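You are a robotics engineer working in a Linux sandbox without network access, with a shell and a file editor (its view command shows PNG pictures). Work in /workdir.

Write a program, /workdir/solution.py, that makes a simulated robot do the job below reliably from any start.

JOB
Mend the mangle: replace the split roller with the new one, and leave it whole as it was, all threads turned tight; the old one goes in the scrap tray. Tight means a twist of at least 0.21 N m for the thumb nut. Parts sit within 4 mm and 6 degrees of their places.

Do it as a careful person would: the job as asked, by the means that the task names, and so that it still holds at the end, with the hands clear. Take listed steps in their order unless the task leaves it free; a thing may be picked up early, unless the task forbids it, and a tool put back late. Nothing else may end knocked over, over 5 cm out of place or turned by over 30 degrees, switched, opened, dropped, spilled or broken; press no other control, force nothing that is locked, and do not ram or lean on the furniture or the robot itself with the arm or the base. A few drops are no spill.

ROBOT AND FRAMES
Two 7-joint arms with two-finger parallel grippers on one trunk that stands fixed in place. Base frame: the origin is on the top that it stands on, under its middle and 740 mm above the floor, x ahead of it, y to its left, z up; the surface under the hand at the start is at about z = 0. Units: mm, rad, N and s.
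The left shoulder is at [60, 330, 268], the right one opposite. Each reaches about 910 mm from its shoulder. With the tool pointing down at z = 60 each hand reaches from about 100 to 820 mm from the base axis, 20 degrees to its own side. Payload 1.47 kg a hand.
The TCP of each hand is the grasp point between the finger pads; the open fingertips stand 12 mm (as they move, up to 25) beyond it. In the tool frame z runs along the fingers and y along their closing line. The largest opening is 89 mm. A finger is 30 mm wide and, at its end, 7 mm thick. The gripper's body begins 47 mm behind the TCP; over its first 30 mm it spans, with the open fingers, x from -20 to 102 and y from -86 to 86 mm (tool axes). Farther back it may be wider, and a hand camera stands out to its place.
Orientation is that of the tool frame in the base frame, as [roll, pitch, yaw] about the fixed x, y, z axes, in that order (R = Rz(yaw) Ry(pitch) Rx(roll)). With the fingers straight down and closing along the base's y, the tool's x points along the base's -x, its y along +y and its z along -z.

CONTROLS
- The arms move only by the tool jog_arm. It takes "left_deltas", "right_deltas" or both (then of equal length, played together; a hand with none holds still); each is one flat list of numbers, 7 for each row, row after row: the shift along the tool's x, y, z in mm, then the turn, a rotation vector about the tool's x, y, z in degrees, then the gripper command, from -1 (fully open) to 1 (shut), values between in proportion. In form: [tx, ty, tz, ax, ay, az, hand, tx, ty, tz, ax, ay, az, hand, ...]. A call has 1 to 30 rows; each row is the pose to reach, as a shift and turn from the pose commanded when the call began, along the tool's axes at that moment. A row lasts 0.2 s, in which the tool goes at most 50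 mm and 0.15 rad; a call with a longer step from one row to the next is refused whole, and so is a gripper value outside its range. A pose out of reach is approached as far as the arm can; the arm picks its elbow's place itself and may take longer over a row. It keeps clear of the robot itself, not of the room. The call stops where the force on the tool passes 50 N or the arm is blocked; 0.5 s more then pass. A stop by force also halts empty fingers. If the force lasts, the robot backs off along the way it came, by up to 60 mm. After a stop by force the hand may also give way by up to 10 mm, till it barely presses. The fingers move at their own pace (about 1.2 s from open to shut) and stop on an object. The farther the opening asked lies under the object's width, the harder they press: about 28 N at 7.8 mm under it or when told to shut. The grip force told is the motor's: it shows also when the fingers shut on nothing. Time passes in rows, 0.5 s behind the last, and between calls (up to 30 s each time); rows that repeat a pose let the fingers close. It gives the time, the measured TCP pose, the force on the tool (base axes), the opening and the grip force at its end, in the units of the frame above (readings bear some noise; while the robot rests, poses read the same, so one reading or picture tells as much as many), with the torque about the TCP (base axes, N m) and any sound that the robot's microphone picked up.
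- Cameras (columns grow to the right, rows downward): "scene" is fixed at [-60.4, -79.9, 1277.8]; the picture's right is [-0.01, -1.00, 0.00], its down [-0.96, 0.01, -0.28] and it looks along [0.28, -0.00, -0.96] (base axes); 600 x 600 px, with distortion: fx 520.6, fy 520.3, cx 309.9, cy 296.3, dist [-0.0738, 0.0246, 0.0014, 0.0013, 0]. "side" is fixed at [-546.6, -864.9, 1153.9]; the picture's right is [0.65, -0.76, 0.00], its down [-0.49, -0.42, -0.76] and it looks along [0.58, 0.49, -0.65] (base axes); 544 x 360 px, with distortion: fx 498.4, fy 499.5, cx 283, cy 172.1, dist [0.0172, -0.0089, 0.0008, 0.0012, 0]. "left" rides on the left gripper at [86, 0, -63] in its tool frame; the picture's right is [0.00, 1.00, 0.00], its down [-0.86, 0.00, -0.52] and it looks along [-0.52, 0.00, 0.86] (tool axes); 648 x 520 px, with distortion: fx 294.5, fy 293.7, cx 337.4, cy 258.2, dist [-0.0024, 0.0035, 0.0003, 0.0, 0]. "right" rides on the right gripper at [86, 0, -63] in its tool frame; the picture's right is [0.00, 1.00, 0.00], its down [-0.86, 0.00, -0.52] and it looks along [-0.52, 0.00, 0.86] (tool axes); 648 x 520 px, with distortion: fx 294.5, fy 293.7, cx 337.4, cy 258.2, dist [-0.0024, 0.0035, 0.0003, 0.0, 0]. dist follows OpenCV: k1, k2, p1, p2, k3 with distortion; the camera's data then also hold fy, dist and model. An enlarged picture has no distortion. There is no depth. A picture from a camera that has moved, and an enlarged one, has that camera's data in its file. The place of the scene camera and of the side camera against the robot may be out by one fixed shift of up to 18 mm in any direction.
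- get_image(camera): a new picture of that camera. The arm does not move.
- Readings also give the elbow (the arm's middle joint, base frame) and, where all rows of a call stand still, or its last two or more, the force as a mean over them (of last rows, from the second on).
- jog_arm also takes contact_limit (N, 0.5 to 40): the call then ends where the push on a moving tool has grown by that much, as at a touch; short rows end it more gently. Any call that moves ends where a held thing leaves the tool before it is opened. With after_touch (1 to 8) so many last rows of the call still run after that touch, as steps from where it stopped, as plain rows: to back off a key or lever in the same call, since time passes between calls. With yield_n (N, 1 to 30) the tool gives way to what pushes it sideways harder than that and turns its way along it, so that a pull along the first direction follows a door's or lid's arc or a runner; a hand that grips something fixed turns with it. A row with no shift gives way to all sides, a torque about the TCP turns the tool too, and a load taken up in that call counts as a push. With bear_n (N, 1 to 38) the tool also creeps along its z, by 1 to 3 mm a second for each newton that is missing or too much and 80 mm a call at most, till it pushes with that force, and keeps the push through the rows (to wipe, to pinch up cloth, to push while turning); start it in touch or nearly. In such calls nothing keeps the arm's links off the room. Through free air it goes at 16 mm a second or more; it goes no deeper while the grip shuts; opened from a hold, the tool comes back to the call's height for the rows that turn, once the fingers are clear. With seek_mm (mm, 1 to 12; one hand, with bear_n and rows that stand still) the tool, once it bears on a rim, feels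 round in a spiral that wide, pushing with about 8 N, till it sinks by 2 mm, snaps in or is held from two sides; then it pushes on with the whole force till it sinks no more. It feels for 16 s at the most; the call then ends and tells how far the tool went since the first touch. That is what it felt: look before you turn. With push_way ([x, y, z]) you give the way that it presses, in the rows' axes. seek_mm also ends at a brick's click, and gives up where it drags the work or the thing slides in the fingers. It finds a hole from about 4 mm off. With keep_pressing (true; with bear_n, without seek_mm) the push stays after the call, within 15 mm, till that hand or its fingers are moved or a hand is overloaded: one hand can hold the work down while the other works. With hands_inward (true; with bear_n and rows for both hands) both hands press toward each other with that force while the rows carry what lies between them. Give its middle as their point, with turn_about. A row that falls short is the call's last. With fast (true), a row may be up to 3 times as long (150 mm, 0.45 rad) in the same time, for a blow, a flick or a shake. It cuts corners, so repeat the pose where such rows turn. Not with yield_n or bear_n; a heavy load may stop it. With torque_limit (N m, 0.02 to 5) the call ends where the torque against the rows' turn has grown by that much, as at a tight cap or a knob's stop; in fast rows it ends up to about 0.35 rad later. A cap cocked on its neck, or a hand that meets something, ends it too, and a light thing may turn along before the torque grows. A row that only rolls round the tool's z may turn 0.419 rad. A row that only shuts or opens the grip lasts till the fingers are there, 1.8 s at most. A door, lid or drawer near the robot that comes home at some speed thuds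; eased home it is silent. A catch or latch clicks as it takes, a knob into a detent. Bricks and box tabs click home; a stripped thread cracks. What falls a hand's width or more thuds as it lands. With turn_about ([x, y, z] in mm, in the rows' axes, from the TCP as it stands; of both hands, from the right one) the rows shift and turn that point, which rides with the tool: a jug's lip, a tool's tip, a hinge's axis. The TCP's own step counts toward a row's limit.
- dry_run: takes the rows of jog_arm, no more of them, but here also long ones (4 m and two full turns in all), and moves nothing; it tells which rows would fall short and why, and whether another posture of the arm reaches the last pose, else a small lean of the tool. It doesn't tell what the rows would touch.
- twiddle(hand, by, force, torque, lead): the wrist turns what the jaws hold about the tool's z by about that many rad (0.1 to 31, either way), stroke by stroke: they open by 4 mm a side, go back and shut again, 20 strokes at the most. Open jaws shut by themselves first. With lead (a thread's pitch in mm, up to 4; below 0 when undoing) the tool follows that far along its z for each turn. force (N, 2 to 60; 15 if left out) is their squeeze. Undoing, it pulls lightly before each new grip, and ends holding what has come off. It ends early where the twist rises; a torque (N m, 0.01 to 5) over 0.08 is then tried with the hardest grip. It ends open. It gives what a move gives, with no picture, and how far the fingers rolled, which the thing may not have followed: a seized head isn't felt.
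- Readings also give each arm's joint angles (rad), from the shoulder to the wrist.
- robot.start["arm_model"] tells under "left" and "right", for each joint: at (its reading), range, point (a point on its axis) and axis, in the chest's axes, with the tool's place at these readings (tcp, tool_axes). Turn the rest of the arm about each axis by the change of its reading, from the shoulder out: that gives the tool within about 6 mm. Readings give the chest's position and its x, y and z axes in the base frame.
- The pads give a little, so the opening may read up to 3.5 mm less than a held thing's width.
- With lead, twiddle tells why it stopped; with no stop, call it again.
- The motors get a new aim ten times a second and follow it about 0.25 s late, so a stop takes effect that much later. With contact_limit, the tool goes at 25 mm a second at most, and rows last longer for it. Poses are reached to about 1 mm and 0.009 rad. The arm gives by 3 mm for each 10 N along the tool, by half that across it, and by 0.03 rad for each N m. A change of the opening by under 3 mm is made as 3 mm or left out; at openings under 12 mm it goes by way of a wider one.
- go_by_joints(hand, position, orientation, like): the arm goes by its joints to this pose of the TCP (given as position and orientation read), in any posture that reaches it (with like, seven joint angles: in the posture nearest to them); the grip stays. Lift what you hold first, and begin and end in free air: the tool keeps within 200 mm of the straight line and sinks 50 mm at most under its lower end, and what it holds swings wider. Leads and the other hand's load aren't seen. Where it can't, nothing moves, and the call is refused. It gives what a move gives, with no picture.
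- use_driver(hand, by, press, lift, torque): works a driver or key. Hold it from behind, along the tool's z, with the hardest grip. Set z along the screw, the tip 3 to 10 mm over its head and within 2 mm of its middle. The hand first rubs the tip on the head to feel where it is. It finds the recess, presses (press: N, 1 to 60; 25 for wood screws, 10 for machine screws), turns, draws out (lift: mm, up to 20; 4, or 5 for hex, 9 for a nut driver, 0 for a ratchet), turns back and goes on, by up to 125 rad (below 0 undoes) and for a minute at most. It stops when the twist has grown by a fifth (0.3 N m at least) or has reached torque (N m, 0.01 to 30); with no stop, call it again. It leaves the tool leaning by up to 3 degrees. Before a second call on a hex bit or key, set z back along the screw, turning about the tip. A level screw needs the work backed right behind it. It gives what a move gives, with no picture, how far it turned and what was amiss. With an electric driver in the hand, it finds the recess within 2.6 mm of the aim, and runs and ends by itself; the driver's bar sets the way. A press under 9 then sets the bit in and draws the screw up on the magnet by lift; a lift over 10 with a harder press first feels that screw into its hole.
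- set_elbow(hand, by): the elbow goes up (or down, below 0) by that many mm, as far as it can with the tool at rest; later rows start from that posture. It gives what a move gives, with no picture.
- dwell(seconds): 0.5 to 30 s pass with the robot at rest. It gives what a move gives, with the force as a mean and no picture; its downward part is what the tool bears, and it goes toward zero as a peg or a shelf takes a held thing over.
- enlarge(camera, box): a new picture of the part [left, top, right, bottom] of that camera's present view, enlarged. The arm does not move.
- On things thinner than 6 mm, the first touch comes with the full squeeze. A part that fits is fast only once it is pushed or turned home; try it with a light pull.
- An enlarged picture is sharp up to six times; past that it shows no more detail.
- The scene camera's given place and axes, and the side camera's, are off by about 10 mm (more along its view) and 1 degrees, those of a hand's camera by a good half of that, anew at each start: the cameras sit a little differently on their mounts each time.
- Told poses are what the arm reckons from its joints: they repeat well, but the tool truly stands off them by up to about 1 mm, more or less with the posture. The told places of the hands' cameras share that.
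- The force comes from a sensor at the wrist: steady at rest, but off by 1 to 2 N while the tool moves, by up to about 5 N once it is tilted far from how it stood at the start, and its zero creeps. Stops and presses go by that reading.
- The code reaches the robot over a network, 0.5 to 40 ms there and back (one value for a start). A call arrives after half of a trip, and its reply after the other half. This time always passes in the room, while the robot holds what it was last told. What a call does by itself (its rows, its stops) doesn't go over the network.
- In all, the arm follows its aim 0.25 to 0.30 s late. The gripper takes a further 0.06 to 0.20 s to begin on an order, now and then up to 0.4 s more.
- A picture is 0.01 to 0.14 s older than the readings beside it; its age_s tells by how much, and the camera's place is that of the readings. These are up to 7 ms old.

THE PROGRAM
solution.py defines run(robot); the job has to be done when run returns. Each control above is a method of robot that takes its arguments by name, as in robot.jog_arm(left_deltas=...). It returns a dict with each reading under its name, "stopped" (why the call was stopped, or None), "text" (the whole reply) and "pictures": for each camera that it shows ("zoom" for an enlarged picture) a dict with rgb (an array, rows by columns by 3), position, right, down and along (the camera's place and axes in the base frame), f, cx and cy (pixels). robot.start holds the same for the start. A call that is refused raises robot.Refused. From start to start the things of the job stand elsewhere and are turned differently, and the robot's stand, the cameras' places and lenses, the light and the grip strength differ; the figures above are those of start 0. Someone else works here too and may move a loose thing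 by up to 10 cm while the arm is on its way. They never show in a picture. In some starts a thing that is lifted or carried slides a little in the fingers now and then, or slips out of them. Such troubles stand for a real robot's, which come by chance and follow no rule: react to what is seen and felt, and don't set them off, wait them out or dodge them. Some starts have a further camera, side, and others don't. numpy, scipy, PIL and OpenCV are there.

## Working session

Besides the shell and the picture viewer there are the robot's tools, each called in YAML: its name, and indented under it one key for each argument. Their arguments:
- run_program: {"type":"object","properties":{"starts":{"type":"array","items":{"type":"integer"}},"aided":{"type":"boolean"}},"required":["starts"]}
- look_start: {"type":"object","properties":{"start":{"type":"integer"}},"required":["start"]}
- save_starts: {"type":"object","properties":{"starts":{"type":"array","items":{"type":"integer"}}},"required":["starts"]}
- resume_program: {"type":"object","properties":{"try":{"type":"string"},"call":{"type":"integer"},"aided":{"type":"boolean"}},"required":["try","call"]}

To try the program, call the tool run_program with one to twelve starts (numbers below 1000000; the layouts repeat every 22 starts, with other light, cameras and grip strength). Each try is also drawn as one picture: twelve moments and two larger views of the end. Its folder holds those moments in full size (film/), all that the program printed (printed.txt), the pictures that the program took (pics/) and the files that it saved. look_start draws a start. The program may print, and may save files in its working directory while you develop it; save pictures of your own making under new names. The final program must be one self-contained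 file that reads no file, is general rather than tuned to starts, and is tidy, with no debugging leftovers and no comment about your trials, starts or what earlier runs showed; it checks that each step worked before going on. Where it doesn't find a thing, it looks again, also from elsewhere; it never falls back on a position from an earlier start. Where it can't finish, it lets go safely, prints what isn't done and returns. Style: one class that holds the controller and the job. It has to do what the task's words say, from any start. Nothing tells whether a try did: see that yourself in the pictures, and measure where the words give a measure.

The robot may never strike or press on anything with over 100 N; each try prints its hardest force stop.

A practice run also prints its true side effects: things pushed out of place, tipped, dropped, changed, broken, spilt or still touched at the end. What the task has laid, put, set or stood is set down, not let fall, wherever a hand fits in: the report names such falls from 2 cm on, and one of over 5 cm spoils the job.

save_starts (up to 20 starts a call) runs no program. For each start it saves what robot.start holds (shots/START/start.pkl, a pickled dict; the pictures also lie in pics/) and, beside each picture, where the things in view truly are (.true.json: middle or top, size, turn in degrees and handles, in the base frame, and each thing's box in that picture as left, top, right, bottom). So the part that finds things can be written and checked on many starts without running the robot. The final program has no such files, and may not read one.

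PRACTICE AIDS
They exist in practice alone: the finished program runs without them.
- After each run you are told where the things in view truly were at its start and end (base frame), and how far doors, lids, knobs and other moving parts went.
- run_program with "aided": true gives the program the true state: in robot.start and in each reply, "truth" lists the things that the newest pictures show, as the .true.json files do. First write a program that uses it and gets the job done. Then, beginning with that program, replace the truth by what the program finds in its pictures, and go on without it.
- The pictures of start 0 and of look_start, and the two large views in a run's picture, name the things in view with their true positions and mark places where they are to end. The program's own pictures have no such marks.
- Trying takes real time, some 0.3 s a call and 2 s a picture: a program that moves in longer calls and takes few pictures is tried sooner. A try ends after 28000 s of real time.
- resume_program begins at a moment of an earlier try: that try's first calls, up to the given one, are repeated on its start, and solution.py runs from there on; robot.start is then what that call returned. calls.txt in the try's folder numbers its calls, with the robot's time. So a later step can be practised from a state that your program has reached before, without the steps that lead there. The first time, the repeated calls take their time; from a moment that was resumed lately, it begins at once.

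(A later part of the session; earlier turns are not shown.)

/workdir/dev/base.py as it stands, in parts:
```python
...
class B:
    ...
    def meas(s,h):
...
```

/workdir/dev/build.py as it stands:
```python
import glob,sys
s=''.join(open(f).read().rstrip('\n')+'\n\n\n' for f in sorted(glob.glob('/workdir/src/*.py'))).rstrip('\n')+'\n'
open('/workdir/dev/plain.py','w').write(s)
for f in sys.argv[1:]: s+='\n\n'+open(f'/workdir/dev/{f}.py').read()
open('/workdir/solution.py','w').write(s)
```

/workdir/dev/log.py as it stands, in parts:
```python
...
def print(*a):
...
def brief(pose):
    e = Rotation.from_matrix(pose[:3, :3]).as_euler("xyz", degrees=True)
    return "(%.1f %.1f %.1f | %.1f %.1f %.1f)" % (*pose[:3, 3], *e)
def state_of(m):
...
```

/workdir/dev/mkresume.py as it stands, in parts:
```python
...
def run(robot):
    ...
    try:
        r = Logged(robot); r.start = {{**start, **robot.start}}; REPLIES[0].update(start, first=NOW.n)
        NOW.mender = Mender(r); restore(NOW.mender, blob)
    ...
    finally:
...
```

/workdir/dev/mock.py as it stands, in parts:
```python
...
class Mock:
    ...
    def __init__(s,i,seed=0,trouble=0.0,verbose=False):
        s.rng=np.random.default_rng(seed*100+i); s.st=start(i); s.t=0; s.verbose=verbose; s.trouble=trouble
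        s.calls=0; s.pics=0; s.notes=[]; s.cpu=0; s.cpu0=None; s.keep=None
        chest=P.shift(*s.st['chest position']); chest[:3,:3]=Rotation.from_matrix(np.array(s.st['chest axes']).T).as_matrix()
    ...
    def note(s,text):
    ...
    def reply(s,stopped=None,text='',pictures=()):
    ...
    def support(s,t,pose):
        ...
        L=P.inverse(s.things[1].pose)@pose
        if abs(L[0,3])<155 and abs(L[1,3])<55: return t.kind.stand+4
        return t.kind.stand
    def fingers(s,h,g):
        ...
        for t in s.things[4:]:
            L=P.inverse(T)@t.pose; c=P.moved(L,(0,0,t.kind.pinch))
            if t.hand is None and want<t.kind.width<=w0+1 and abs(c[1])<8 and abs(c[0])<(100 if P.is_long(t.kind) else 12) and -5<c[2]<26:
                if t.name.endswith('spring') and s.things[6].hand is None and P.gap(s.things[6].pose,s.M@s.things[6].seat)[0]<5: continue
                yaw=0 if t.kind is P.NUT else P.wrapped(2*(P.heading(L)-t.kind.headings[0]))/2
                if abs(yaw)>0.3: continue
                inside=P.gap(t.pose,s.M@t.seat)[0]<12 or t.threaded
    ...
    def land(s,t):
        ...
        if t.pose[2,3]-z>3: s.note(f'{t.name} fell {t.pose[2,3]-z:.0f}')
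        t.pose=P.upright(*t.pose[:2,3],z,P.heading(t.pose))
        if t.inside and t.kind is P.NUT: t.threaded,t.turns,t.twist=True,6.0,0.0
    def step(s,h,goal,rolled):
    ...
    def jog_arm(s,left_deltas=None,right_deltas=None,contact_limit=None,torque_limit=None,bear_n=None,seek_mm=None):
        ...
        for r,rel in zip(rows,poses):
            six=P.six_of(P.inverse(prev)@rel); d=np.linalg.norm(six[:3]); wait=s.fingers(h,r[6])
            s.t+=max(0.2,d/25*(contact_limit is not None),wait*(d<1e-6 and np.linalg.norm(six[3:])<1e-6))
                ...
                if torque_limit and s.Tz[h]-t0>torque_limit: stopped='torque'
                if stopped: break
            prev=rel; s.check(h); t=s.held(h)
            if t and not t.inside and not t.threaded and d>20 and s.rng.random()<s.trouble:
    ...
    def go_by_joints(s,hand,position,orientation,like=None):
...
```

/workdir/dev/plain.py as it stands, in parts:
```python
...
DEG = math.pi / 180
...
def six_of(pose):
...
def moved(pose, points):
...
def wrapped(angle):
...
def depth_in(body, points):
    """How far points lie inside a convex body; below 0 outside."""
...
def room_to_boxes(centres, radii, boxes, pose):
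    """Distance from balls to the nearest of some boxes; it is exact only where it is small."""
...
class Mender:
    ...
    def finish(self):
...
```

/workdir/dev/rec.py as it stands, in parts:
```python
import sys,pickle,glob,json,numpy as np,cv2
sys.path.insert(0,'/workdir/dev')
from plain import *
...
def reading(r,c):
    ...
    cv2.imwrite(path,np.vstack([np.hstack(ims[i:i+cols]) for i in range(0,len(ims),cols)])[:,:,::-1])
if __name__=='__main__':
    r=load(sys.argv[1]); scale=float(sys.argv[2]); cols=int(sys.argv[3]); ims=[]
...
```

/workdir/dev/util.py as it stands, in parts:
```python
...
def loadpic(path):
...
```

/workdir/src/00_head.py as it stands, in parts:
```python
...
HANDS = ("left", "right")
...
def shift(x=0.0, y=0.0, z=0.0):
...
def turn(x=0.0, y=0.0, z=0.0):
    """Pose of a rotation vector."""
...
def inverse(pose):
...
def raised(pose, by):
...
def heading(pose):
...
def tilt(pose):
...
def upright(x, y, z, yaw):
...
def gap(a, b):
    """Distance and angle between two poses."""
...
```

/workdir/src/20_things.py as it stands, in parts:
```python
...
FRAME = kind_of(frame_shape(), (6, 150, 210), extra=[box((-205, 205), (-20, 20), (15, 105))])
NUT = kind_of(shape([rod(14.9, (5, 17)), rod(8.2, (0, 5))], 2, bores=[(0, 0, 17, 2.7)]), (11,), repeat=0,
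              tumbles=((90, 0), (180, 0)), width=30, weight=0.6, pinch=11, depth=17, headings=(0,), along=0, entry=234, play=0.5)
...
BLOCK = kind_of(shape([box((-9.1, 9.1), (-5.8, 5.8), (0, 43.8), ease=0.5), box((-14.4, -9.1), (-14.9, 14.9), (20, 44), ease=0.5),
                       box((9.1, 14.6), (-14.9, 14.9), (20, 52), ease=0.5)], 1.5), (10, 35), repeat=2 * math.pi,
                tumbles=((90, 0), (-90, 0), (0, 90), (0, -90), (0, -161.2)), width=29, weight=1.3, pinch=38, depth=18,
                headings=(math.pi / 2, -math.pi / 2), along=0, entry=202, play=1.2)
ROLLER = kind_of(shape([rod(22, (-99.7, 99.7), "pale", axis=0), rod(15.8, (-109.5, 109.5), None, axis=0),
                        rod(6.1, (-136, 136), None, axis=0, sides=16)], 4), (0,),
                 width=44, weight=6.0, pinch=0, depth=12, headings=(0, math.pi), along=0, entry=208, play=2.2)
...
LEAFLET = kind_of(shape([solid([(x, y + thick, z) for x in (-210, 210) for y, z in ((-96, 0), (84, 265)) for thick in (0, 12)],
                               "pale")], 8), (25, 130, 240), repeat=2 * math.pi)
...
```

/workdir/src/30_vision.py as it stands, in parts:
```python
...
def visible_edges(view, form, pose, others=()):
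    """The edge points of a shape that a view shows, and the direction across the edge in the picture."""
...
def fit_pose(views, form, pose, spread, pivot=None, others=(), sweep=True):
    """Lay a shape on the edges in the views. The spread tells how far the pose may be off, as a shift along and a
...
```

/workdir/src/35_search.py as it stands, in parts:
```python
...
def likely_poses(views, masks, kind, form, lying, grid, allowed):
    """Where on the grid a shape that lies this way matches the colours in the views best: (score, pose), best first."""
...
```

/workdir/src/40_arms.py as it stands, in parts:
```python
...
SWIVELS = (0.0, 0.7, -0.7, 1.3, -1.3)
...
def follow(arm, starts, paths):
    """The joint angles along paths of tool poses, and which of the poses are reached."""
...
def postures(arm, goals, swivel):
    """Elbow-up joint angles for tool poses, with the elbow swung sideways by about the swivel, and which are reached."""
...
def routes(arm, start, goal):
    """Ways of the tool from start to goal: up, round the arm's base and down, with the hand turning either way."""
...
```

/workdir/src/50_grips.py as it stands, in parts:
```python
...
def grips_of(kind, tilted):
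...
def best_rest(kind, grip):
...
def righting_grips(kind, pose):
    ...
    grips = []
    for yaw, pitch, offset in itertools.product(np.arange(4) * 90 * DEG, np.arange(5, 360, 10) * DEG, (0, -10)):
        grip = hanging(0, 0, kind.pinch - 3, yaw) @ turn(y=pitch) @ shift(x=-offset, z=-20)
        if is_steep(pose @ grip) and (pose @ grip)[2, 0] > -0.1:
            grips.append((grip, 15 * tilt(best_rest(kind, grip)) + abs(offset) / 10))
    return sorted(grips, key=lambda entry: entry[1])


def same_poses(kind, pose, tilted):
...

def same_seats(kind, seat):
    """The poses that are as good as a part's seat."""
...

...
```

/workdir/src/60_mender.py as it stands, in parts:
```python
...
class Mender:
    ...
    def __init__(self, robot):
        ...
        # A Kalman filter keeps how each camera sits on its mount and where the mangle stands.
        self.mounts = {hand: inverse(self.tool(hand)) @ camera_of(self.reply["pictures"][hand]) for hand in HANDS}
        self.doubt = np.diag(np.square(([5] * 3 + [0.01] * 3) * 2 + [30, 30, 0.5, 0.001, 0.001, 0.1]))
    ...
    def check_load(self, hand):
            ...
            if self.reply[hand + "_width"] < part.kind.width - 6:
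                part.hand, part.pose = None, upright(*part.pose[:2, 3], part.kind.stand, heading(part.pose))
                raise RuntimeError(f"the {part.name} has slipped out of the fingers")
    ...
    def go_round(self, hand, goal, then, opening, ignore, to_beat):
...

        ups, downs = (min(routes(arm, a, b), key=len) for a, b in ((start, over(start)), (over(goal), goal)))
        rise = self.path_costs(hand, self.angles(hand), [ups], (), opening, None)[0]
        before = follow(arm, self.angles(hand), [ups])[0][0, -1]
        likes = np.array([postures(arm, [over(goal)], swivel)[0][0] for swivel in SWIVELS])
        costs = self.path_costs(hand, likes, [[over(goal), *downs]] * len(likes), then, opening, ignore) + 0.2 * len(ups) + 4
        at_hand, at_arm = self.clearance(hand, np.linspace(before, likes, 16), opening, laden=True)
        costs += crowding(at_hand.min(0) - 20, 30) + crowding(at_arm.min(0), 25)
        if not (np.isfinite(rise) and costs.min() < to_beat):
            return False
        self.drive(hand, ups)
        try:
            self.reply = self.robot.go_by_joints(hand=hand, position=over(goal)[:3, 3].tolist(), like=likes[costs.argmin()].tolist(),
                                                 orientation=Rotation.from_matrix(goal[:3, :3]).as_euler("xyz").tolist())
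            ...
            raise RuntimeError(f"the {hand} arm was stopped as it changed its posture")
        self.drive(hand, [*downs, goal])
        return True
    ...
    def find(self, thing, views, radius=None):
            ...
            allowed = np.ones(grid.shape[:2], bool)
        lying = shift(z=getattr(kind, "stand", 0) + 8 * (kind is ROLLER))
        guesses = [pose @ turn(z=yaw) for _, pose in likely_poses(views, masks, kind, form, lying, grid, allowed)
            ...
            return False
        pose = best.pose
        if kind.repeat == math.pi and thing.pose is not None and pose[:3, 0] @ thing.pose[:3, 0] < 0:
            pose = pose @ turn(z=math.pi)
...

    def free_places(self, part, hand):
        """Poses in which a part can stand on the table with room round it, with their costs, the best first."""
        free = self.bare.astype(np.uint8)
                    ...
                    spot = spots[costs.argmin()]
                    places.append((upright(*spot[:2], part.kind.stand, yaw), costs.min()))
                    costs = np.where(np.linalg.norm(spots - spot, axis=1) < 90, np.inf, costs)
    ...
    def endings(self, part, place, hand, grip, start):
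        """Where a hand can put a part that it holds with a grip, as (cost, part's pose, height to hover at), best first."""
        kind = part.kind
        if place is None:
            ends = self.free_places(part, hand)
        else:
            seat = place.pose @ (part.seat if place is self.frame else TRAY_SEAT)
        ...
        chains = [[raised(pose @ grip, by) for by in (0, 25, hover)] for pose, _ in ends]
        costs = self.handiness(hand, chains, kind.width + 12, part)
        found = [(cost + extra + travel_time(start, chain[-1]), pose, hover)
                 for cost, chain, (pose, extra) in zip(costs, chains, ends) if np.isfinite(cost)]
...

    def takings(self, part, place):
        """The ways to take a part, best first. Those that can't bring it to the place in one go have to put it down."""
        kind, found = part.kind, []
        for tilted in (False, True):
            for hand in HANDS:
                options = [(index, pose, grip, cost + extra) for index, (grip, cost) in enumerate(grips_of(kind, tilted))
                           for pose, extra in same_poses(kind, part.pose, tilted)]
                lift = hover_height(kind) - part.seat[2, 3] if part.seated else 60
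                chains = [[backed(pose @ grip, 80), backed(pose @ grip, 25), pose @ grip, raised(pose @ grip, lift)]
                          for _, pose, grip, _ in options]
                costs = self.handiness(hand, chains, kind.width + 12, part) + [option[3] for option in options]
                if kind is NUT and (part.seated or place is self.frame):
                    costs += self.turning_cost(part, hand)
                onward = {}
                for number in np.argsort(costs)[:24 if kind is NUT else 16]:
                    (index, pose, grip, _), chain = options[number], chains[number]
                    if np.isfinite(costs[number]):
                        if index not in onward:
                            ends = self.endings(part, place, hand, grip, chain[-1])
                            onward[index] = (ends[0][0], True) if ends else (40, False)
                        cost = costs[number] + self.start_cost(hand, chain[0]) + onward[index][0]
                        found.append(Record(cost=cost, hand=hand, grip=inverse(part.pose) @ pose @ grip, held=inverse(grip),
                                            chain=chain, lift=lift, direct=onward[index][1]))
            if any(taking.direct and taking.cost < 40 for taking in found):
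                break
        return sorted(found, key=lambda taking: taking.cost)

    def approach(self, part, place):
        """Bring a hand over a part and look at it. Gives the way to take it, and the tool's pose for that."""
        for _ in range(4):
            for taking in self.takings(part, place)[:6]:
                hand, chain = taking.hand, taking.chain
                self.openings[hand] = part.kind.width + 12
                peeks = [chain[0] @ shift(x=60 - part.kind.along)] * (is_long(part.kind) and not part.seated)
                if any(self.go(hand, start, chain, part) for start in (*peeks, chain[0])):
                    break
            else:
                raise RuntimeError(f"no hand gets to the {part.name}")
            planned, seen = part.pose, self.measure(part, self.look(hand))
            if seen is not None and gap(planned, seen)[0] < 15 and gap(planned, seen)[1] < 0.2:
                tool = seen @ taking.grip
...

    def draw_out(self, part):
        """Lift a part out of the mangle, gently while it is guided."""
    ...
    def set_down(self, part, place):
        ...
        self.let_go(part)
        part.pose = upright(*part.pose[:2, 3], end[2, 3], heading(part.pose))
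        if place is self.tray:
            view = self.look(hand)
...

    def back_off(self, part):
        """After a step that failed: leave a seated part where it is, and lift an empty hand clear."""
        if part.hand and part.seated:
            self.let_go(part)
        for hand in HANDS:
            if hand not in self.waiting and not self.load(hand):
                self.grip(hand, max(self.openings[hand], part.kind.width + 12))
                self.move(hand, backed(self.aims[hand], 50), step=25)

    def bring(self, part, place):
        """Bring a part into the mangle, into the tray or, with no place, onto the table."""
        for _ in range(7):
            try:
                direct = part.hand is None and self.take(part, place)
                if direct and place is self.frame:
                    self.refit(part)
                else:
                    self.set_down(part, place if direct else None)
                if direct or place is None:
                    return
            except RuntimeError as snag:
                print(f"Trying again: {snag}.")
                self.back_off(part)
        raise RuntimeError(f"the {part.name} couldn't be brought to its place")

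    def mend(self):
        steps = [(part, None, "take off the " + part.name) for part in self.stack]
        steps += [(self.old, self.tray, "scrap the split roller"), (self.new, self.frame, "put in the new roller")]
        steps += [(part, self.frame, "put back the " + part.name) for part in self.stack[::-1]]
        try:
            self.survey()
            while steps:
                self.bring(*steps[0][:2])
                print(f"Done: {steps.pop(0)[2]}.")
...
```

```bash
cd /workdir; python3 - <<'E'
def sub(path, old, new, count=1):
    s=open(path).read()
    assert old in s, (path, old)
    open(path,'w').write(s.replace(old,new,count))
sub('src/50_grips.py','(0, -10)):','(0, 10)):')
sub('src/50_grips.py','shift(x=-offset, z=-20)','shift(x=offset, z=-20)')
sub('src/50_grips.py','abs(offset) / 10))','offset / 10))')
M='src/60_mender.py'
sub(M,'''part.hand, part.pose = None, upright(*part.pose[:2, 3], part.kind.stand, heading(part.pose))''','''part.hand, part.pose = None, upright(*part.pose[:2, 3], 0, heading(part.pose)) @ part.kind.rests[0]''')

# go_round: all ways down
sub(M,'''        ups, downs = (min(routes(arm, a, b), key=len) for a, b in ((start, over(start)), (over(goal), goal)))
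        rise = self.path_costs(hand, self.angles(hand), [ups], (), opening, None)[0]
        before = follow(arm, self.angles(hand), [ups])[0][0, -1]
        likes = np.array([postures(arm, [over(goal)], swivel)[0][0] for swivel in SWIVELS])
        costs = self.path_costs(hand, likes, [[over(goal), *downs]] * len(likes), then, opening, ignore) + 0.2 * len(ups) + 4
        at_hand, at_arm = self.clearance(hand, np.linspace(before, likes, 16), opening, laden=True)
        costs += crowding(at_hand.min(0) - 20, 30) + crowding(at_arm.min(0), 25)
        if not (np.isfinite(rise) and costs.min() < to_beat):
            return False
        self.drive(hand, ups)
        try:
            self.reply = self.robot.go_by_joints(hand=hand, position=over(goal)[:3, 3].tolist(), like=likes[costs.argmin()].tolist(),''','''        ups, downs = (sorted(routes(arm, a, b), key=len)[:4] for a, b in ((start, over(start)), (over(goal), goal)))
        rises = self.path_costs(hand, self.angles(hand), ups, (), opening, None)
        up = ups[rises.argmin()]
        before = follow(arm, self.angles(hand), [up])[0][0, -1]
        likes = np.array([postures(arm, [over(goal)], swivel)[0][0] for swivel in SWIVELS])
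        at_hand, at_arm = self.clearance(hand, np.linspace(before, likes, 16), opening, laden=True)
        costs = np.array([self.path_costs(hand, likes, [[over(goal), *down]] * len(likes), then, opening, ignore) for down in downs])
        costs += crowding(at_hand.min(0) - 20, 30) + crowding(at_arm.min(0), 25) + 0.2 * len(up) + 4
        if not (np.isfinite(rises.min()) and costs.min() < to_beat):
            return False
        way, posture = np.unravel_index(costs.argmin(), costs.shape)
        self.drive(hand, up)
        try:
            self.reply = self.robot.go_by_joints(hand=hand, position=over(goal)[:3, 3].tolist(), like=likes[posture].tolist(),''')
sub(M,'self.drive(hand, [*downs, goal])','self.drive(hand, [*downs[way], goal])')

# find with rests
s=open(M).read()
a=s.index('        lying = shift(z=getattr(kind'); b=s.index('        pose = best.pose\n')
s=s[:a]+'''        spread = [8, 8, 0, 0, 0, 0.06] if is_long(kind) else [3, 3, 0, 0, 0, 0.25]
        if kind is ROLLER:
            spread = [8, 6, 6, 0.001, 0.05, 0.06]
        elif kind is FRAME or kind is LEAFLET:
            spread = [15, 15, 6, 0.012, 0.012, 0.08]

        def guesses():
            if radius:
                yield [thing.pose]
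            for rest in kind.rests:
                poses = [pose for _, pose in likely_poses(views, masks, kind, form, raised(rest, 8 * (kind is ROLLER)), grid, allowed)]
                yield poses + [pose @ turn(z=math.pi) for pose in poses if kind is BLOCK and tilt(rest) < 2]

        def fitted(guess):
            def worth(view):
                return len(visible_edges(view, form, guess, others).index) / np.linalg.norm(view.pose[:3, 3] - guess[:3, 3])

            pivot = upright(*guess[:3, 3], heading(guess))
            fit = fit_pose(sorted(views, key=worth)[-1 if kind is FRAME else -2:], form, guess, spread, pivot, others)
            fit.merit = fit.share * min(1.0, fit.count / 60)
            return fit

        best = Record(merit=0.0)
        for number, poses in enumerate(guesses()):
            for fit in map(fitted, poses):
                if fit.merit > best.merit + 0.03:
                    best = fit
            if number >= bool(radius) and best.merit > 0.8:
                break
        if best.merit < (0.35 if kind is LEAFLET else 0.55 if is_long(kind) else 0.62):
            return False
'''+s[b:]
open(M,'w').write(s)

sub(M,'''    def free_places(self, part, hand):
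        """Poses in which a part can stand on the table with room round it, with their costs, the best first."""''','''    def free_places(self, part, hand, rest):
        """Poses in which a part can rest on the table with room round it, with their costs."""''')
sub(M,'places.append((upright(*spot[:2], part.kind.stand, yaw), costs.min()))','places.append((upright(*spot[:2], 0, yaw) @ rest, costs.min()))')
sub(M,'''        kind = part.kind
        if place is None:
            ends = self.free_places(part, hand)
''','''        kind, rest = part.kind, best_rest(part.kind, grip)
        if place is None:
            ends = self.free_places(part, hand, rest)
''')
sub(M,'''        costs = self.handiness(hand, chains, kind.width + 12, part)
        found = [(cost + extra''','''        if place is None and tilt(rest) > 0.1:
            next_grip = righting_grips(kind, rest)[0][0]
            chains = [[backed(pose @ next_grip, 10), *chain] for chain, (pose, _) in zip(chains, ends)]
        costs = self.handiness(hand, chains, kind.width + 12, part)
        found = [(cost + extra''')

s=open(M).read()
a=s.index('    def takings(self'); b=s.index('    def draw_out(self')
s=s[:a]+'''    def takings(self, part, place):
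        """The ways to take a part, best first. Those that aren't direct can only bring it to the table."""
        kind, toppled, found = part.kind, len(part.kind.rests) > 1 and tilt(part.pose) > 0.5, []
        lift = hover_height(kind) - part.seat[2, 3] if part.seated else 60
        for tilted, hand in itertools.product((False,) if toppled else (False, True), HANDS):
            if hand == HANDS[0] and any(taking.direct and taking.cost < 40 for taking in found):
                break
            grips = righting_grips(kind, part.pose) if toppled else grips_of(kind, tilted)
            poses = [(part.pose, 0)] if toppled else same_poses(kind, part.pose, tilted)
            options = [(index, pose @ grip, cost + extra) for index, (grip, cost) in enumerate(grips) for pose, extra in poses]
            chains = [[backed(tool, 80), backed(tool, 25), tool, raised(tool, lift)] for _, tool, _ in options]
            costs = self.handiness(hand, chains, kind.width + 12, part) + [cost for _, _, cost in options]
            if kind is NUT and not toppled and (part.seated or place is self.frame):
                costs += self.turning_cost(part, hand)
            onward = {}
            for number in np.argsort(costs)[:min(16, np.isfinite(costs).sum())]:
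                (index, tool, _), chain = options[number], chains[number]
                if index not in onward:
                    ends = [] if toppled else self.endings(part, place, hand, grips[index][0], chain[-1])
                    onward[index] = (ends or self.endings(part, None, hand, grips[index][0], chain[-1]), bool(ends))
                ends, direct = onward[index]
                if ends:
                    found.append(Record(cost=costs[number] + self.start_cost(hand, chain[0]) + ends[0][0] + 40 * (not direct), hand=hand,
                                        grip=inverse(part.pose) @ tool, held=inverse(grips[index][0]), chain=chain, lift=lift, direct=direct))
        return sorted(found, key=lambda taking: taking.cost)

    def approach(self, part, place):
        """Bring a hand over a part and look at it. Gives the way to take it, and the tool's pose for that."""
        for _ in range(4):
            for taking in self.takings(part, place)[:6]:
                hand, chain = taking.hand, taking.chain
                self.openings[hand] = part.kind.width + 12
                peeks = [chain[0] @ shift(x=60 - part.kind.along)] * (is_long(part.kind) and not part.seated)
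                if any(self.go(hand, start, chain, part) for start in (*peeks, chain[0])):
                    break
                self.shunned.append((hand, chain[0]))
            else:
                self.seek(self.frame if part.seated else part, [])
                continue
            planned, seen = part.pose, self.measure(part, self.look(hand))
            if seen is not None and is_near(part.kind, planned, seen, 15, 0.2):
                tool = aligned(part.kind, seen, planned) @ taking.grip
                if self.in_reach(hand, self.rows_to(hand, [backed(tool, 30), tool, raised(tool, taking.lift)])):
                    return taking, tool
                self.shunned.append((hand, chain[0]))
        raise RuntimeError(f"no hand gets to the {part.name}")

    def take(self, part, place):
        """Grip a part and lift it clear. Tells whether it can go to the place with that grip."""
        taking, tool = self.approach(part, place)
        hand, kind, planned = taking.hand, part.kind, part.pose
        over = backed(tool, kind.depth + 14 + kind.boxes[:, 1, 2].max() - kind.pinch)
        self.move(hand, backed(tool, 70), over)
        if self.move(hand, tool, step=5, contact_limit=5):
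            raise RuntimeError(f"the fingers met something on their way to the {part.name}")
        if not part.seated and not (self.find(part, [self.look(hand)], 150) and is_near(kind, planned, part.pose, 5, 0.12)):
            raise RuntimeError(f"the {part.name} isn't between the fingers")
        free = self.force(hand)
        self.grip(hand, 0)
        if not -4.5 < self.reply[hand + "_width"] - kind.width < 2.5:
            raise RuntimeError(f"the fingers missed the {part.name}")
        part.hand, part.held = hand, taking.held
        if part.seated:
            self.give_way(hand, free)
            if kind is NUT:
                self.unscrew(part)
            self.draw_out(part)
        else:
            self.rise(hand, taking.lift, step=20)
        return taking.direct

'''+s[b:]
open(M,'w').write(s)
sub(M,'''        part.pose = upright(*part.pose[:2, 3], end[2, 3], heading(part.pose))
''','''        part.pose = end
''')
sub('src/50_grips.py','''def same_seats(''','''def aligned(kind, pose, like):
    """A round part's pose, spun about its own axis to be most like another."""
    if kind is NUT:
        return pose @ turn(z=heading(inverse(pose) @ like))
    return pose


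def is_near(kind, a, b, distance, angle):
    apart = gap(a, aligned(kind, b, a))
    return apart[0] < distance and apart[1] < angle


def same_seats(''')

s=open(M).read()
a=s.index('    def back_off(self'); b=s.index('    def mend(self')
s=s[:a]+'''    def back_off(self, part):
        """After a step that failed: leave a seated part where it is, and lift a hand that is among the things."""
        if part.hand and part.seated:
            self.let_go(part)
        for hand in HANDS:
            if self.aims[hand][2, 3] < 330:
                if not self.load(hand):
                    self.grip(hand, max(self.openings[hand], part.kind.width + 12))
                lifts = [backed(self.aims[hand], by) for by in (25, 50, 75)]
                if self.in_reach(hand, self.rows_to(hand, lifts)):
                    self.drive(hand, lifts)

    def bring(self, part, place):
        """Bring a part into the mangle, into the tray or, with no place, onto the table."""
        failed = False
        for _ in range(9):
            try:
                if failed:
                    failed = False
                    self.back_off(part)
                direct = part.hand is None and self.take(part, place)
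                if direct and place is self.frame:
                    self.refit(part)
                else:
                    self.set_down(part, place if direct else None)
                if direct or place is None:
                    return
            except RuntimeError as snag:
                print(f"Trying again: {snag}.")
                failed = True
        raise RuntimeError(f"the {part.name} couldn't be brought to its place")

'''+s[b:]
open(M,'w').write(s)
E
python3 dev/build.py
cat > dev/t5.py <<'E'
import sys,time; sys.path.insert(0,'/workdir/dev')
import rec, pickle, plain as P
from rec import *
def mender_at(r,n):
    st={**r.replies[0],'pictures':{h:loadpic(f'{r.dir}/pics/000_{h}.png') for h in HANDS}}
    m=P.Mender(Record(start=st)); d=pickle.loads(r.states[n])
    m.bare=np.unpackbits(d.pop('bare'))[:m.bare.size].reshape(m.bare.shape)>0
    for t,s in zip(m.things,d.pop('things')): t.__dict__.update(s)
    m.__dict__.update(d); m.reply=reading(r,n); return m
def view_at(r,m,c):
    h=r.replies[c-r.first]['kw']['camera']; m.reply=reading(r,c); return m.view(h,{'pictures':{h:loadpic(r.files[c,h])}})
def brief(pose): return "(%.1f %.1f %.1f | %.1f %.1f %.1f)"%(*pose[:3,3],*Rotation.from_matrix(pose[:3,:3]).as_euler("xyz",degrees=True))
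def verbose():
    f=P.fit_pose
    def g(*a,**k):
        fit=f(*a,**k); print('     fit',brief(fit.pose),'%.2f'%fit.share,fit.count); return fit
    P.fit_pose=g
if __name__=='__main__':
    import warnings; warnings.simplefilter('ignore')
    r=load('014'); verbose()
    for c in (169,177,179,181,184):
        m=mender_at(r,176); v=view_at(r,m,c); t=time.time(); b=m.things[9]
        print(c,m.find(b,[v],150),brief(b.pose),'%.1f s'%(time.time()-t))
E
python3 dev/t5.py
```

```text
     fit (351.4 -84.6 0.0 | 0.0 0.0 -90.9) 0.85 203
     fit (351.3 -85.0 0.0 | -0.0 -0.0 89.5) 0.76 203
     fit (351.4 -84.6 0.0 | 0.0 0.0 -90.9) 0.85 203
169 True (351.4 -84.6 0.0 | 0.0 0.0 -90.9) 0.2 s
     fit (352.3 -85.2 0.0 | 0.0 0.0 -93.1) 0.00 202
     fit (306.7 -38.0 0.0 | -0.0 -0.0 76.7) 0.55 157
     fit (306.5 -38.9 0.0 | 0.0 0.0 -101.2) 0.50 155
     fit (313.6 -38.6 14.9 | 90.0 0.0 -102.2) 0.89 126
     fit (274.9 -21.1 14.9 | 90.0 0.0 65.0) 0.34 168
     fit (276.1 -40.0 14.9 | 90.0 -0.0 112.7) 0.36 195
     fit (313.6 -38.3 14.9 | -90.0 -0.0 80.4) 0.78 129
     fit (264.4 -27.0 14.9 | -90.0 -0.0 -104.2) 0.54 145
     fit (276.1 -40.7 14.9 | -90.0 0.0 -64.2) 0.30 183
177 True (313.6 -38.6 14.9 | 90.0 0.0 -102.2) 0.4 s
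     fit (351.4 -84.6 0.0 | 0.0 0.0 -90.9) 0.00 227
     fit (301.4 -36.2 -0.0 | 0.0 -0.0 16.9) 0.39 231
     fit (270.6 -30.9 0.0 | -0.0 -0.0 -8.2) 0.31 204
     fit (296.5 -35.4 0.0 | -0.0 0.0 -163.0) 0.40 239
     fit (269.9 -36.6 0.0 | 0.0 -0.0 -163.0) 0.34 234
     fit (314.1 -38.6 14.9 | 90.0 0.0 -99.9) 0.95 195
     fit (260.9 -20.9 14.9 | 90.0 0.0 69.4) 0.32 188
     fit (272.5 -52.3 14.9 | 90.0 0.0 132.8) 0.27 244
     fit (313.9 -38.5 14.9 | -90.0 -0.0 80.4) 0.85 196
     fit (267.5 -23.1 14.9 | -90.0 0.0 -109.0) 0.28 188
     fit (262.3 -45.4 14.9 | -90.0 0.0 -62.0) 0.32 236
179 True (314.1 -38.6 14.9 | 90.0 0.0 -99.9) 0.5 s
     fit (351.4 -84.6 0.0 | 0.0 0.0 -90.9) 0.00 250
     fit (300.6 -29.4 0.0 | -0.0 -0.0 -17.0) 0.56 244
     fit (378.9 -9.4 0.0 | -0.0 0.0 126.2) 0.44 174
     fit (278.4 -24.7 -0.0 | -0.0 0.0 -5.6) 0.59 241
     fit (301.1 -29.0 0.0 | 0.0 0.0 166.2) 0.56 250
     fit (379.0 -9.4 0.0 | 0.0 0.0 -53.4) 0.41 173
     fit (277.6 -25.1 -0.0 | 0.0 0.0 173.4) 0.55 249
     fit (314.6 -38.7 14.9 | 90.0 0.0 -99.9) 0.81 228
     fit (270.3 -16.8 14.9 | 90.0 -0.0 61.4) 0.35 239
     fit (265.6 -48.0 14.9 | 90.0 0.0 113.0) 0.45 210
     fit (314.1 -38.4 14.9 | -90.0 -0.0 81.0) 0.62 208
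     fit (274.2 -22.8 14.9 | -90.0 -0.0 -118.0) 0.41 248
     fit (265.3 -47.6 14.9 | -90.0 0.0 -68.0) 0.53 212
181 True (314.6 -38.7 14.9 | 90.0 0.0 -99.9) 0.6 s
     fit (351.4 -84.6 0.0 | 0.0 0.0 -90.9) 0.00 239
     fit (271.3 -28.5 -0.0 | -0.0 0.0 72.2) 0.68 209
     fit (304.3 -38.6 -0.0 | -0.0 0.0 172.2) 0.26 223
     fit (271.0 -28.0 -0.0 | 0.0 -0.0 -106.0) 0.69 212
     fit (309.6 -39.4 0.0 | 0.0 0.0 0.3) 0.25 248
     fit (313.1 -40.0 14.9 | 90.0 -0.0 -101.8) 0.78 226
     fit (263.6 -24.8 14.9 | 90.0 0.0 65.5) 0.53 205
     fit (288.2 -54.1 14.9 | 90.0 -0.0 -157.3) 0.41 223
     fit (312.9 -41.1 14.9 | -90.0 0.0 75.8) 0.66 215
     fit (263.7 -24.7 14.9 | -90.0 -0.0 -114.6) 0.53 208
     fit (288.8 -56.2 14.9 | -90.0 -0.0 19.5) 0.39 233
     fit (313.0 -40.8 14.9 | -90.0 0.0 76.2) 0.65 215
     fit (269.1 -35.1 14.9 | -90.0 -0.0 -79.9) 0.40 218
     fit (288.9 -55.9 14.9 | -90.0 0.0 35.2) 0.39 225
     fit (313.2 -40.0 14.9 | 90.0 -0.0 -101.7) 0.78 226
     fit (269.3 -35.1 14.9 | 90.0 0.0 100.5) 0.35 211
     fit (288.5 -54.0 14.9 | 90.0 -0.0 -156.8) 0.41 223
     fit (314.5 -38.3 14.6 | -171.7 90.0 0.0) 0.59 225
     fit (278.0 -47.8 14.6 | -41.1 90.0 0.0) 0.25 214
     fit (282.1 -26.0 14.6 | 39.1 90.0 0.0) 0.36 195
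     fit (316.0 -38.6 14.6 | -8.5 -90.0 0.0) 0.54 200
     fit (278.0 -47.9 14.6 | -138.4 -90.0 0.0) 0.24 202
     fit (283.6 -26.5 14.6 | 140.7 -90.0 0.0) 0.32 201
     fit (315.7 -38.5 14.4 | -8.4 -90.0 0.0) 0.55 200
     fit (277.5 -47.9 14.4 | -140.3 -90.0 0.0) 0.24 203
     fit (284.5 -26.5 14.4 | 139.9 -90.0 0.0) 0.28 201
     fit (314.5 -38.3 14.4 | -171.7 90.0 0.0) 0.59 225
     fit (278.0 -48.0 14.4 | -40.6 90.0 0.0) 0.26 214
     fit (282.1 -26.0 14.4 | 39.1 90.0 0.0) 0.37 195
     fit (294.1 -30.4 46.1 | 180.0 -18.8 -175.6) 0.53 212
     fit (264.2 -37.1 46.1 | -180.0 -18.8 24.8) 0.44 206
184 True (313.1 -40.0 14.9 | 90.0 -0.0 -101.8) 1.5 s
```

```bash
cd /workdir; python3 - <<'E'
def sub(path, old, new, count=1):
    s=open(path).read()
    assert old in s, (path, old)
    open(path,'w').write(s.replace(old,new,count))
K='dev/mock.py'
sub(K,'''        if abs(L[0,3])<155 and abs(L[1,3])<55: return t.kind.stand+4
        return t.kind.stand''','''        stand=-(t.form.corners@pose[2,:3]).min()
        if abs(L[0,3])<155 and abs(L[1,3])<55: return stand+4
        return stand''')
sub(K,'''c=P.moved(L,(0,0,t.kind.pinch))
            if t.hand is None and want<t.kind.width<=w0+1 and abs(c[1])<8 and abs(c[0])<(100 if P.is_long(t.kind) else 12) and -5<c[2]<26:''','''c=P.moved(L,(0,0,t.kind.pinch-3*(P.tilt(t.pose)>0.5 and not P.is_long(t.kind))))
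            if P.is_long(t.kind) and abs(L[0,0])>0.3: c=c-L[:3,0]*c[0]/L[0,0]*(abs(c[0])<90)
            if t.hand is None and want<t.kind.width<=w0+1 and abs(c[1])<8 and abs(c[0])<14 and -5<c[2]<26:''')
sub(K,'''                yaw=0 if t.kind is P.NUT else P.wrapped(2*(P.heading(L)-t.kind.headings[0]))/2
''','''                yaw=0 if t.kind is P.NUT else -math.asin(L[1,0])*np.sign(L[0,0]) if P.is_long(t.kind) else 0
                yaw=-yaw
''')
sub(K,'''        t.pose=P.upright(*t.pose[:2,3],z,P.heading(t.pose))
''','''        fell=t.pose[2,3]-z>10
        if len(t.kind.rests)>1 and z<60:
            rest=max(t.kind.rests,key=lambda r:r[2,:3]@t.pose[2,:3])
            if rest[2,:3]@t.pose[2,:3]<0.985: s.note(f'{t.name} let go tilted')
            if fell and t.kind is P.BLOCK: rest=t.kind.rests[s.rng.integers(6)]; t.pose=P.upright(*t.pose[:2,3],0,s.rng.uniform(0,6.28))@rest
            else: t.pose=P.upright(*t.pose[:2,3],0,P.heading(t.pose@P.inverse(rest)))@rest
        else: t.pose=P.upright(*t.pose[:2,3],z,P.heading(t.pose))
''')
sub(K,'''            if stopped: break
        s.t+=0.5+0.5''','''            if not t and s.shove:
                for x in s.things[4:]:
                    if x.hand is None and x.pose[2,3]<25 and P.gap(x.pose,s.meas[h])[0]<110 and s.meas[h][2,3]<lastz-5 and s.shove and s.rng.random()<0.5:
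                        for _ in range(50):
                            a=s.rng.uniform(0,6.28); new=P.shift(*s.rng.uniform(30,100)*np.array([math.cos(a),math.sin(a)]))@x.pose@P.turn(z=s.rng.uniform(-.4,.4))
                            if x.kind is P.BLOCK: new=P.upright(*new[:2,3],0,P.heading(new))@x.kind.rests[s.rng.choice([0,1,2,1,2,3,4,5])]
                            pts=P.moved(new,x.form.points[::3])
                            if all(P.room_to_boxes(pts,np.zeros(len(pts)),o.kind.boxes,o.pose).min()>8 for o in s.things if o is not x) and P.depth_in(s.table,P.moved(P.inverse(s.RT),pts*(1,1,0)-(0,0,10))).min()>0:
                                x.pose=new; s.shove-=1; s.note(f'(trouble) {x.name} shoved, tilt {P.tilt(new)/DEG:.0f} x up {new[2,0]:.1f}'); break
            if stopped: break
        s.t+=0.5+0.5''')
sub(K,'''            six=P.six_of(P.inverse(prev)@rel); d=''','''            lastz=s.meas[h][2,3]; six=P.six_of(P.inverse(prev)@rel); d=''')
sub(K,'s.keep=None','s.keep=None; s.shove=int(os.environ.get("SHOVE",0))')
E
cat > dev/sweep.sh <<'E'
#!/bin/bash
# usage: sweep.sh name "starts" [mock args]
n=$1; st=($2); shift; shift
cp /workdir/dev/plain.py /tmp/plain_$n.py
export PLAIN=/tmp/plain_$n.py OMP_NUM_THREADS=1 PYTHONWARNINGS=ignore
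a=(); b=()
for i in "${!st[@]}"; do if (( i % 2 )); then b+=(${st[$i]}); else a+=(${st[$i]}); fi; done
python3 /workdir/dev/mock.py ${a[@]} "$@" > /tmp/sw_${n}_a.txt 2>&1 &
python3 /workdir/dev/mock.py ${b[@]} "$@" > /tmp/sw_${n}_b.txt 2>&1
wait
cat /tmp/sw_${n}_a.txt /tmp/sw_${n}_b.txt
E
chmod +x dev/sweep.sh; SHOVE=1 dev/sweep.sh B "4 16 12 6 10 1 7 0"
```

```text
   !! call 164 t 333 (trouble) first bearing block shoved, tilt 0 x up 0.0
    166 Trying again: the second bearing block isn't between the fingers.
== start 4: bad [] notes 1 sim 567 cpu 16 calls 294 pics 56 real 30
   !! call 193 t 375 (trouble) first bearing block shoved, tilt 90 x up 0.0
    194 Trying again: the first bearing block isn't between the fingers.
== start 12: bad [] notes 1 sim 619 cpu 20 calls 324 pics 59 real 33
   !! call 152 t 317 right link 6 hits rest by 3.5
   !! call 167 t 344 (trouble) first thumb nut shoved, tilt 0 x up 0.0
== start 10: bad [] notes 2 sim 577 cpu 16 calls 288 pics 54 real 29
   !! call 182 t 351 (trouble) second bearing block shoved, tilt 90 x up 0.0
    184 Trying again: the first bearing block isn't between the fingers.
== start 7: bad [] notes 1 sim 607 cpu 21 calls 325 pics 63 real 35
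   !! call 164 t 323 (trouble) new shoved, tilt 0 x up 0.0
   !! call 165 t 325 left link 6 hits new by 3.3
   !! call 165 t 325 left link 6 hits new by 3.5
    166 Trying again: the new roller isn't between the fingers.
== start 16: bad [] notes 3 sim 583 cpu 16 calls 310 pics 60 real 30
   !! call 151 t 302 right link 6 hits new by 1.7
   !! call 166 t 324 (trouble) second bearing block shoved, tilt 90 x up 1.0
    168 Trying again: the second bearing block isn't between the fingers.
== start 6: bad [] notes 2 sim 596 cpu 20 calls 312 pics 58 real 33
   !! call 172 t 336 (trouble) first bearing block shoved, tilt 90 x up -1.0
    174 Trying again: the second bearing block isn't between the fingers.
== start 1: bad [] notes 1 sim 631 cpu 25 calls 338 pics 62 real 38
   !! call 163 t 326 (trouble) first bearing block shoved, tilt 90 x up 0.0
    164 Trying again: the second bearing block isn't between the fingers.
== start 0: bad [] notes 1 sim 592 cpu 18 calls 305 pics 58 real 31
```

```bash
cd /workdir; cat > dev/e2.py <<'E'
def body(m):
    for part in m.stack[::-1][SKIP:]:
        m.bring(part, m.frame)
        print("Done", part.name)
    m.finish()
SKIP = 0
E
python3 dev/mkresume.py 014 175; python3 dev/build.py log state e2; sed -n 170,180p runs/014_start4/calls.txt | cut -c1-120; (dev/sweep.sh C "$(seq 0 21)" -s 1 > /tmp/sweepC.txt 2>&1 &)
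```

```text
014_start4 175
170 371.5 s dry_run
171 372.5 s jog_arm
172 375.0 s jog_arm
173 376.4 s jog_arm
174 377.9 s jog_arm
175 378.9 s jog_arm
176 380.1 s jog_arm
177 380.2 s get_image
178 381.8 s jog_arm
179 381.8 s get_image
180 384.9 s jog_arm
```

resume_program:
  try: "014_start4"
  call: 175
  aided: true

```text
start 4: the program crashed; ended at 379 s after 0 calls; force stops 0; side effects: none; picture: runs/015_start4/film.png
truly, at the start (base frame, mm): mangle frame middle [175.0, 55.0, 117.0], turned -92.0 degrees; crank roller middle [174.0, 24.0, 64.0], turned -92.0 degrees; new roller middle [300.0, -300.0, 34.0], turned 0.0 degrees; bearing block middle [179.0, 175.0, 160.0], turned 88.0 degrees; bearing block middle [171.0, -65.0, 160.0], turned -92.0 degrees; leaf spring middle [175.0, 55.0, 190.0], turned -92.0 degrees; top bar middle [175.0, 55.0, 210.0], turned -92.0 degrees; thumb nut middle [158.0, 176.0, 227.0], turned -92.0 degrees; thumb nut middle [192.0, -65.0, 227.0], turned -92.0 degrees; split roller middle [175.0, 55.0, 129.0], turned -92.0 degrees; scrap top [294.0, 433.0, 4.0], turned -70.0 degrees
truly, at the end (base frame, mm): mangle frame middle [175.0, 55.0, 117.0], turned -92.0 degrees; crank roller middle [174.0, 24.0, 64.0], turned -92.0 degrees; new roller middle [175.0, 55.0, 129.0], turned 88.0 degrees; bearing block middle [399.0, 227.0, 26.0], turned 118.0 degrees; bearing block middle [288.0, -34.0, 15.0], turned -100.0 degrees; leaf spring middle [472.0, 348.0, 11.0], turned -152.0 degrees; top bar middle [496.0, 131.0, 8.0], turned -92.0 degrees; thumb nut middle [376.0, 132.0, 9.0], turned -57.0 degrees; thumb nut middle [376.0, -13.0, 9.0], turned -47.0 degrees; split roller middle [297.0,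 431.0, 26.0], turned -160.0 degrees; scrap top [294.0, 433.0, 4.0], turned -70.0 degrees; roller rest middle [300.0, -298.0, 19.0], turned -90.0 degrees; mangle leaflet middle [565.0, -350.0, 133.0], turned -90.0 degrees
[175] Traceback (most recent call last):
  File "solution.py", line 1687, in run
    NOW.mender = Mender(r); restore(NOW.mender, blob)
                 ~~~~~~^^^
  File "solution.py", line 808, in __init__
    self.mounts = {hand: inverse(self.tool(hand)) @ camera_of(self.reply["pictures"][hand]) for hand in HANDS}
                                                              ~~~~~~~~~~~~~~~~~~~~~~^^^^^^
KeyError: 'left'

Traceback (most recent call last):
  File "solution.py", line 1692, in run
    print("cpu %.0f t %s" % (NOW.total, NOW.mender.reply.get("t")))
                                        ^^^^^^^^^^^^^^^^
AttributeError: 'NoneType' object has no attribute 'reply'
```

```bash
cd /workdir; python3 - <<'E'
s=open('dev/mkresume.py').read()
s=s.replace("r.start = {{**start, **robot.start}};","r.start = {{**start, **robot.start, 'pictures': {{h: dict(position=[0,0,0],right=[1,0,0],down=[0,1,0],along=[0,0,1]) for h in HANDS}}}};")
open('dev/mkresume.py','w').write(s)
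E
python3 dev/mkresume.py 014 175; python3 dev/build.py log state e2; cat /tmp/sweepC.txt
```

```text
014_start4 175
== start 0: bad [] notes 0 sim 584 cpu 14 calls 290 pics 53 real 27
    96 Trying again: the leaf spring found no even ground.
    103 Trying again: the leaf spring found no even ground.
    110 Trying again: the leaf spring found no even ground.
    112 Trying again: the left hand finds no way with the leaf spring.
    114 Trying again: the left hand finds no way with the leaf spring.
    116 Trying again: the left hand finds no way with the leaf spring.
    118 Trying again: the left hand finds no way with the leaf spring.
    118 Trying again: the left hand finds no way with the leaf spring.
    118 Trying again: the left hand finds no way with the leaf spring.
    118 Stopped: the leaf spring couldn't be brought to its place. Not done: take off the leaf spring, take off the first bearing block, take off the second bearing block, scrap the split roller, put in the new roller, put back the second bearing block, put back the first bearing block, put back the leaf spring, put back the top bar, put back the second thumb nut, put back the first thumb nut.
== start 2: bad ['first thumb nut', 'second thumb nut', 'top bar', 'leaf spring', 'old', 'new'] notes 0 sim 244 cpu 7 calls 119 pics 20 real 10
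== start 4: bad [] notes 0 sim 558 cpu 14 calls 286 pics 53 real 26
== start 6: bad [] notes 0 sim 554 cpu 15 calls 286 pics 53 real 27
== start 8: bad [] notes 0 sim 560 cpu 13 calls 282 pics 53 real 25
   !! call 149 t 312 right link 6 hits new by 1.6
   !! call 149 t 313 right link 6 hits new by 2.1
== start 10: bad [] notes 2 sim 571 cpu 14 calls 285 pics 53 real 27
== start 12: bad [] notes 0 sim 590 cpu 14 calls 292 pics 53 real 26
== start 14: bad [] notes 0 sim 568 cpu 13 calls 288 pics 53 real 25
== start 16: bad [] notes 0 sim 578 cpu 14 calls 299 pics 56 real 26
== start 18: bad [] notes 0 sim 563 cpu 13 calls 291 pics 53 real 25
== start 20: bad [] notes 0 sim 565 cpu 13 calls 287 pics 53 real 25
    166 Trying again: the new roller doesn't sit in its place.
== start 1: bad [] notes 0 sim 599 cpu 17 calls 316 pics 56 real 30
== start 3: bad [] notes 0 sim 556 cpu 14 calls 283 pics 53 real 26
   !! call 57 t 154 left fell short
    157 Trying again: the mangle isn't to be seen.
   !! call 164 t 327 left link 6 hits new by 1.9
   !! call 282 t 520 force stop
    282 Trying again: the left arm was stopped: force.
    284 Trying again: the left arm fell short of its way.
== start 5: bad [] notes 3 sim 607 cpu 18 calls 323 pics 61 real 31
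== start 7: bad [] notes 0 sim 554 cpu 13 calls 282 pics 54 real 25
== start 9: bad [] notes 0 sim 571 cpu 14 calls 288 pics 53 real 26
== start 11: bad [] notes 0 sim 550 cpu 13 calls 283 pics 53 real 25
   !! call 57 t 155 left fell short
== start 13: bad [] notes 1 sim 566 cpu 13 calls 285 pics 53 real 24
== start 15: bad [] notes 0 sim 578 cpu 13 calls 291 pics 53 real 25
== start 17: bad [] notes 0 sim 556 cpu 13 calls 283 pics 53 real 25
== start 19: bad [] notes 0 sim 576 cpu 13 calls 288 pics 53 real 25
== start 21: bad [] notes 0 sim 543 cpu 13 calls 277 pics 53 real 25
```

resume_program:
  try: "014_start4"
  call: 175
  aided: true

```text
start 4: the program ran to its end; ended at 2714 s after 938 calls; force stops 0; side effects: mg nut0 is still touched; picture: runs/016_start4/film.png
truly, at the start (base frame, mm): mangle frame middle [175.0, 55.0, 117.0], turned -92.0 degrees; crank roller middle [174.0, 24.0, 64.0], turned -92.0 degrees; new roller middle [300.0, -300.0, 34.0], turned 0.0 degrees; bearing block middle [179.0, 175.0, 160.0], turned 88.0 degrees; bearing block middle [171.0, -65.0, 160.0], turned -92.0 degrees; leaf spring middle [175.0, 55.0, 190.0], turned -92.0 degrees; top bar middle [175.0, 55.0, 210.0], turned -92.0 degrees; thumb nut middle [158.0, 176.0, 227.0], turned -92.0 degrees; thumb nut middle [192.0, -65.0, 227.0], turned -92.0 degrees; split roller middle [175.0, 55.0, 129.0], turned -92.0 degrees; scrap top [294.0, 433.0, 4.0], turned -70.0 degrees
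truly, at the end (base frame, mm): mangle frame middle [174.0, 55.0, 117.0], turned -92.0 degrees; crank roller middle [173.0, 24.0, 64.0], turned -92.0 degrees; new roller middle [174.0, 55.0, 129.0], turned 88.0 degrees; bearing block middle [179.0, 175.0, 160.0], turned 88.0 degrees; bearing block middle [169.0, -65.0, 160.0], turned -92.0 degrees; leaf spring middle [174.0, 55.0, 189.0], turned -92.0 degrees; top bar middle [175.0, 54.0, 210.0], turned -92.0 degrees; thumb nut middle [158.0, 176.0, 227.0], turned -35.0 degrees; thumb nut middle [191.0, -66.0, 227.0], turned 141.0 degrees; split roller middle [297.0, 431.0, 26.0], turned -160.0 degrees; scrap top [294.0, 433.0, 4.0], turned -70.0 degrees; scrap tray middle [294.0, 433.0, 15.0], turned -70.0 degrees
solution.py:1105: UserWarning: Gimbal lock detected. Setting third angle to zero since it is not possible to uniquely determine all angles.
  fit = fit_pose(sorted(views, key=worth)[-1 if kind is FRAME else -2:], form, guess, spread, pivot, others)
[183] Trying again: the second bearing block isn't between the fingers.
[261] Done second bearing block
[302] Done first bearing block
[318] Done leaf spring
[334] Done top bar
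[368] Trying again: the second thumb nut isn't tight.
[417] Trying again: the second thumb nut isn't tight.
[467] Trying again: the second thumb nut isn't tight.
[518] Trying again: the second thumb nut isn't tight.
[568] Trying again: the second thumb nut isn't tight.
[618] Trying again: the second thumb nut isn't tight.
[668] Done second thumb nut
[704] Trying again: the first thumb nut isn't tight.
[757] Trying again: the first thumb nut isn't tight.
[807] Trying again: the first thumb nut isn't tight.
[857] Trying again: the first thumb nut isn't tight.
[907] Trying again: the first thumb nut isn't tight.
[957] Trying again: the first thumb nut isn't tight.
[1007] Trying again: the first thumb nut isn't tight.
[1061] Trying again: the first thumb nut isn't tight.
[1113] Trying again: the first thumb nut isn't tight.
[1113] Traceback (most recent call last):
  File "solution.py", line 1688, in run
    body(NOW.mender)
    ~~~~^^^^^^^^^^^^
  File "solution.py", line 1698, in body
    m.bring(part, m.frame)
    ~~~~~~~^^^^^^^^^^^^^^^
  File "solution.py", line 1570, in bring
    raise RuntimeError(f"the {part.name} couldn't be brought to its place")
RuntimeError: the first thumb nut couldn't be brought to its place

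[1113] cpu 31 t 2714.3
```

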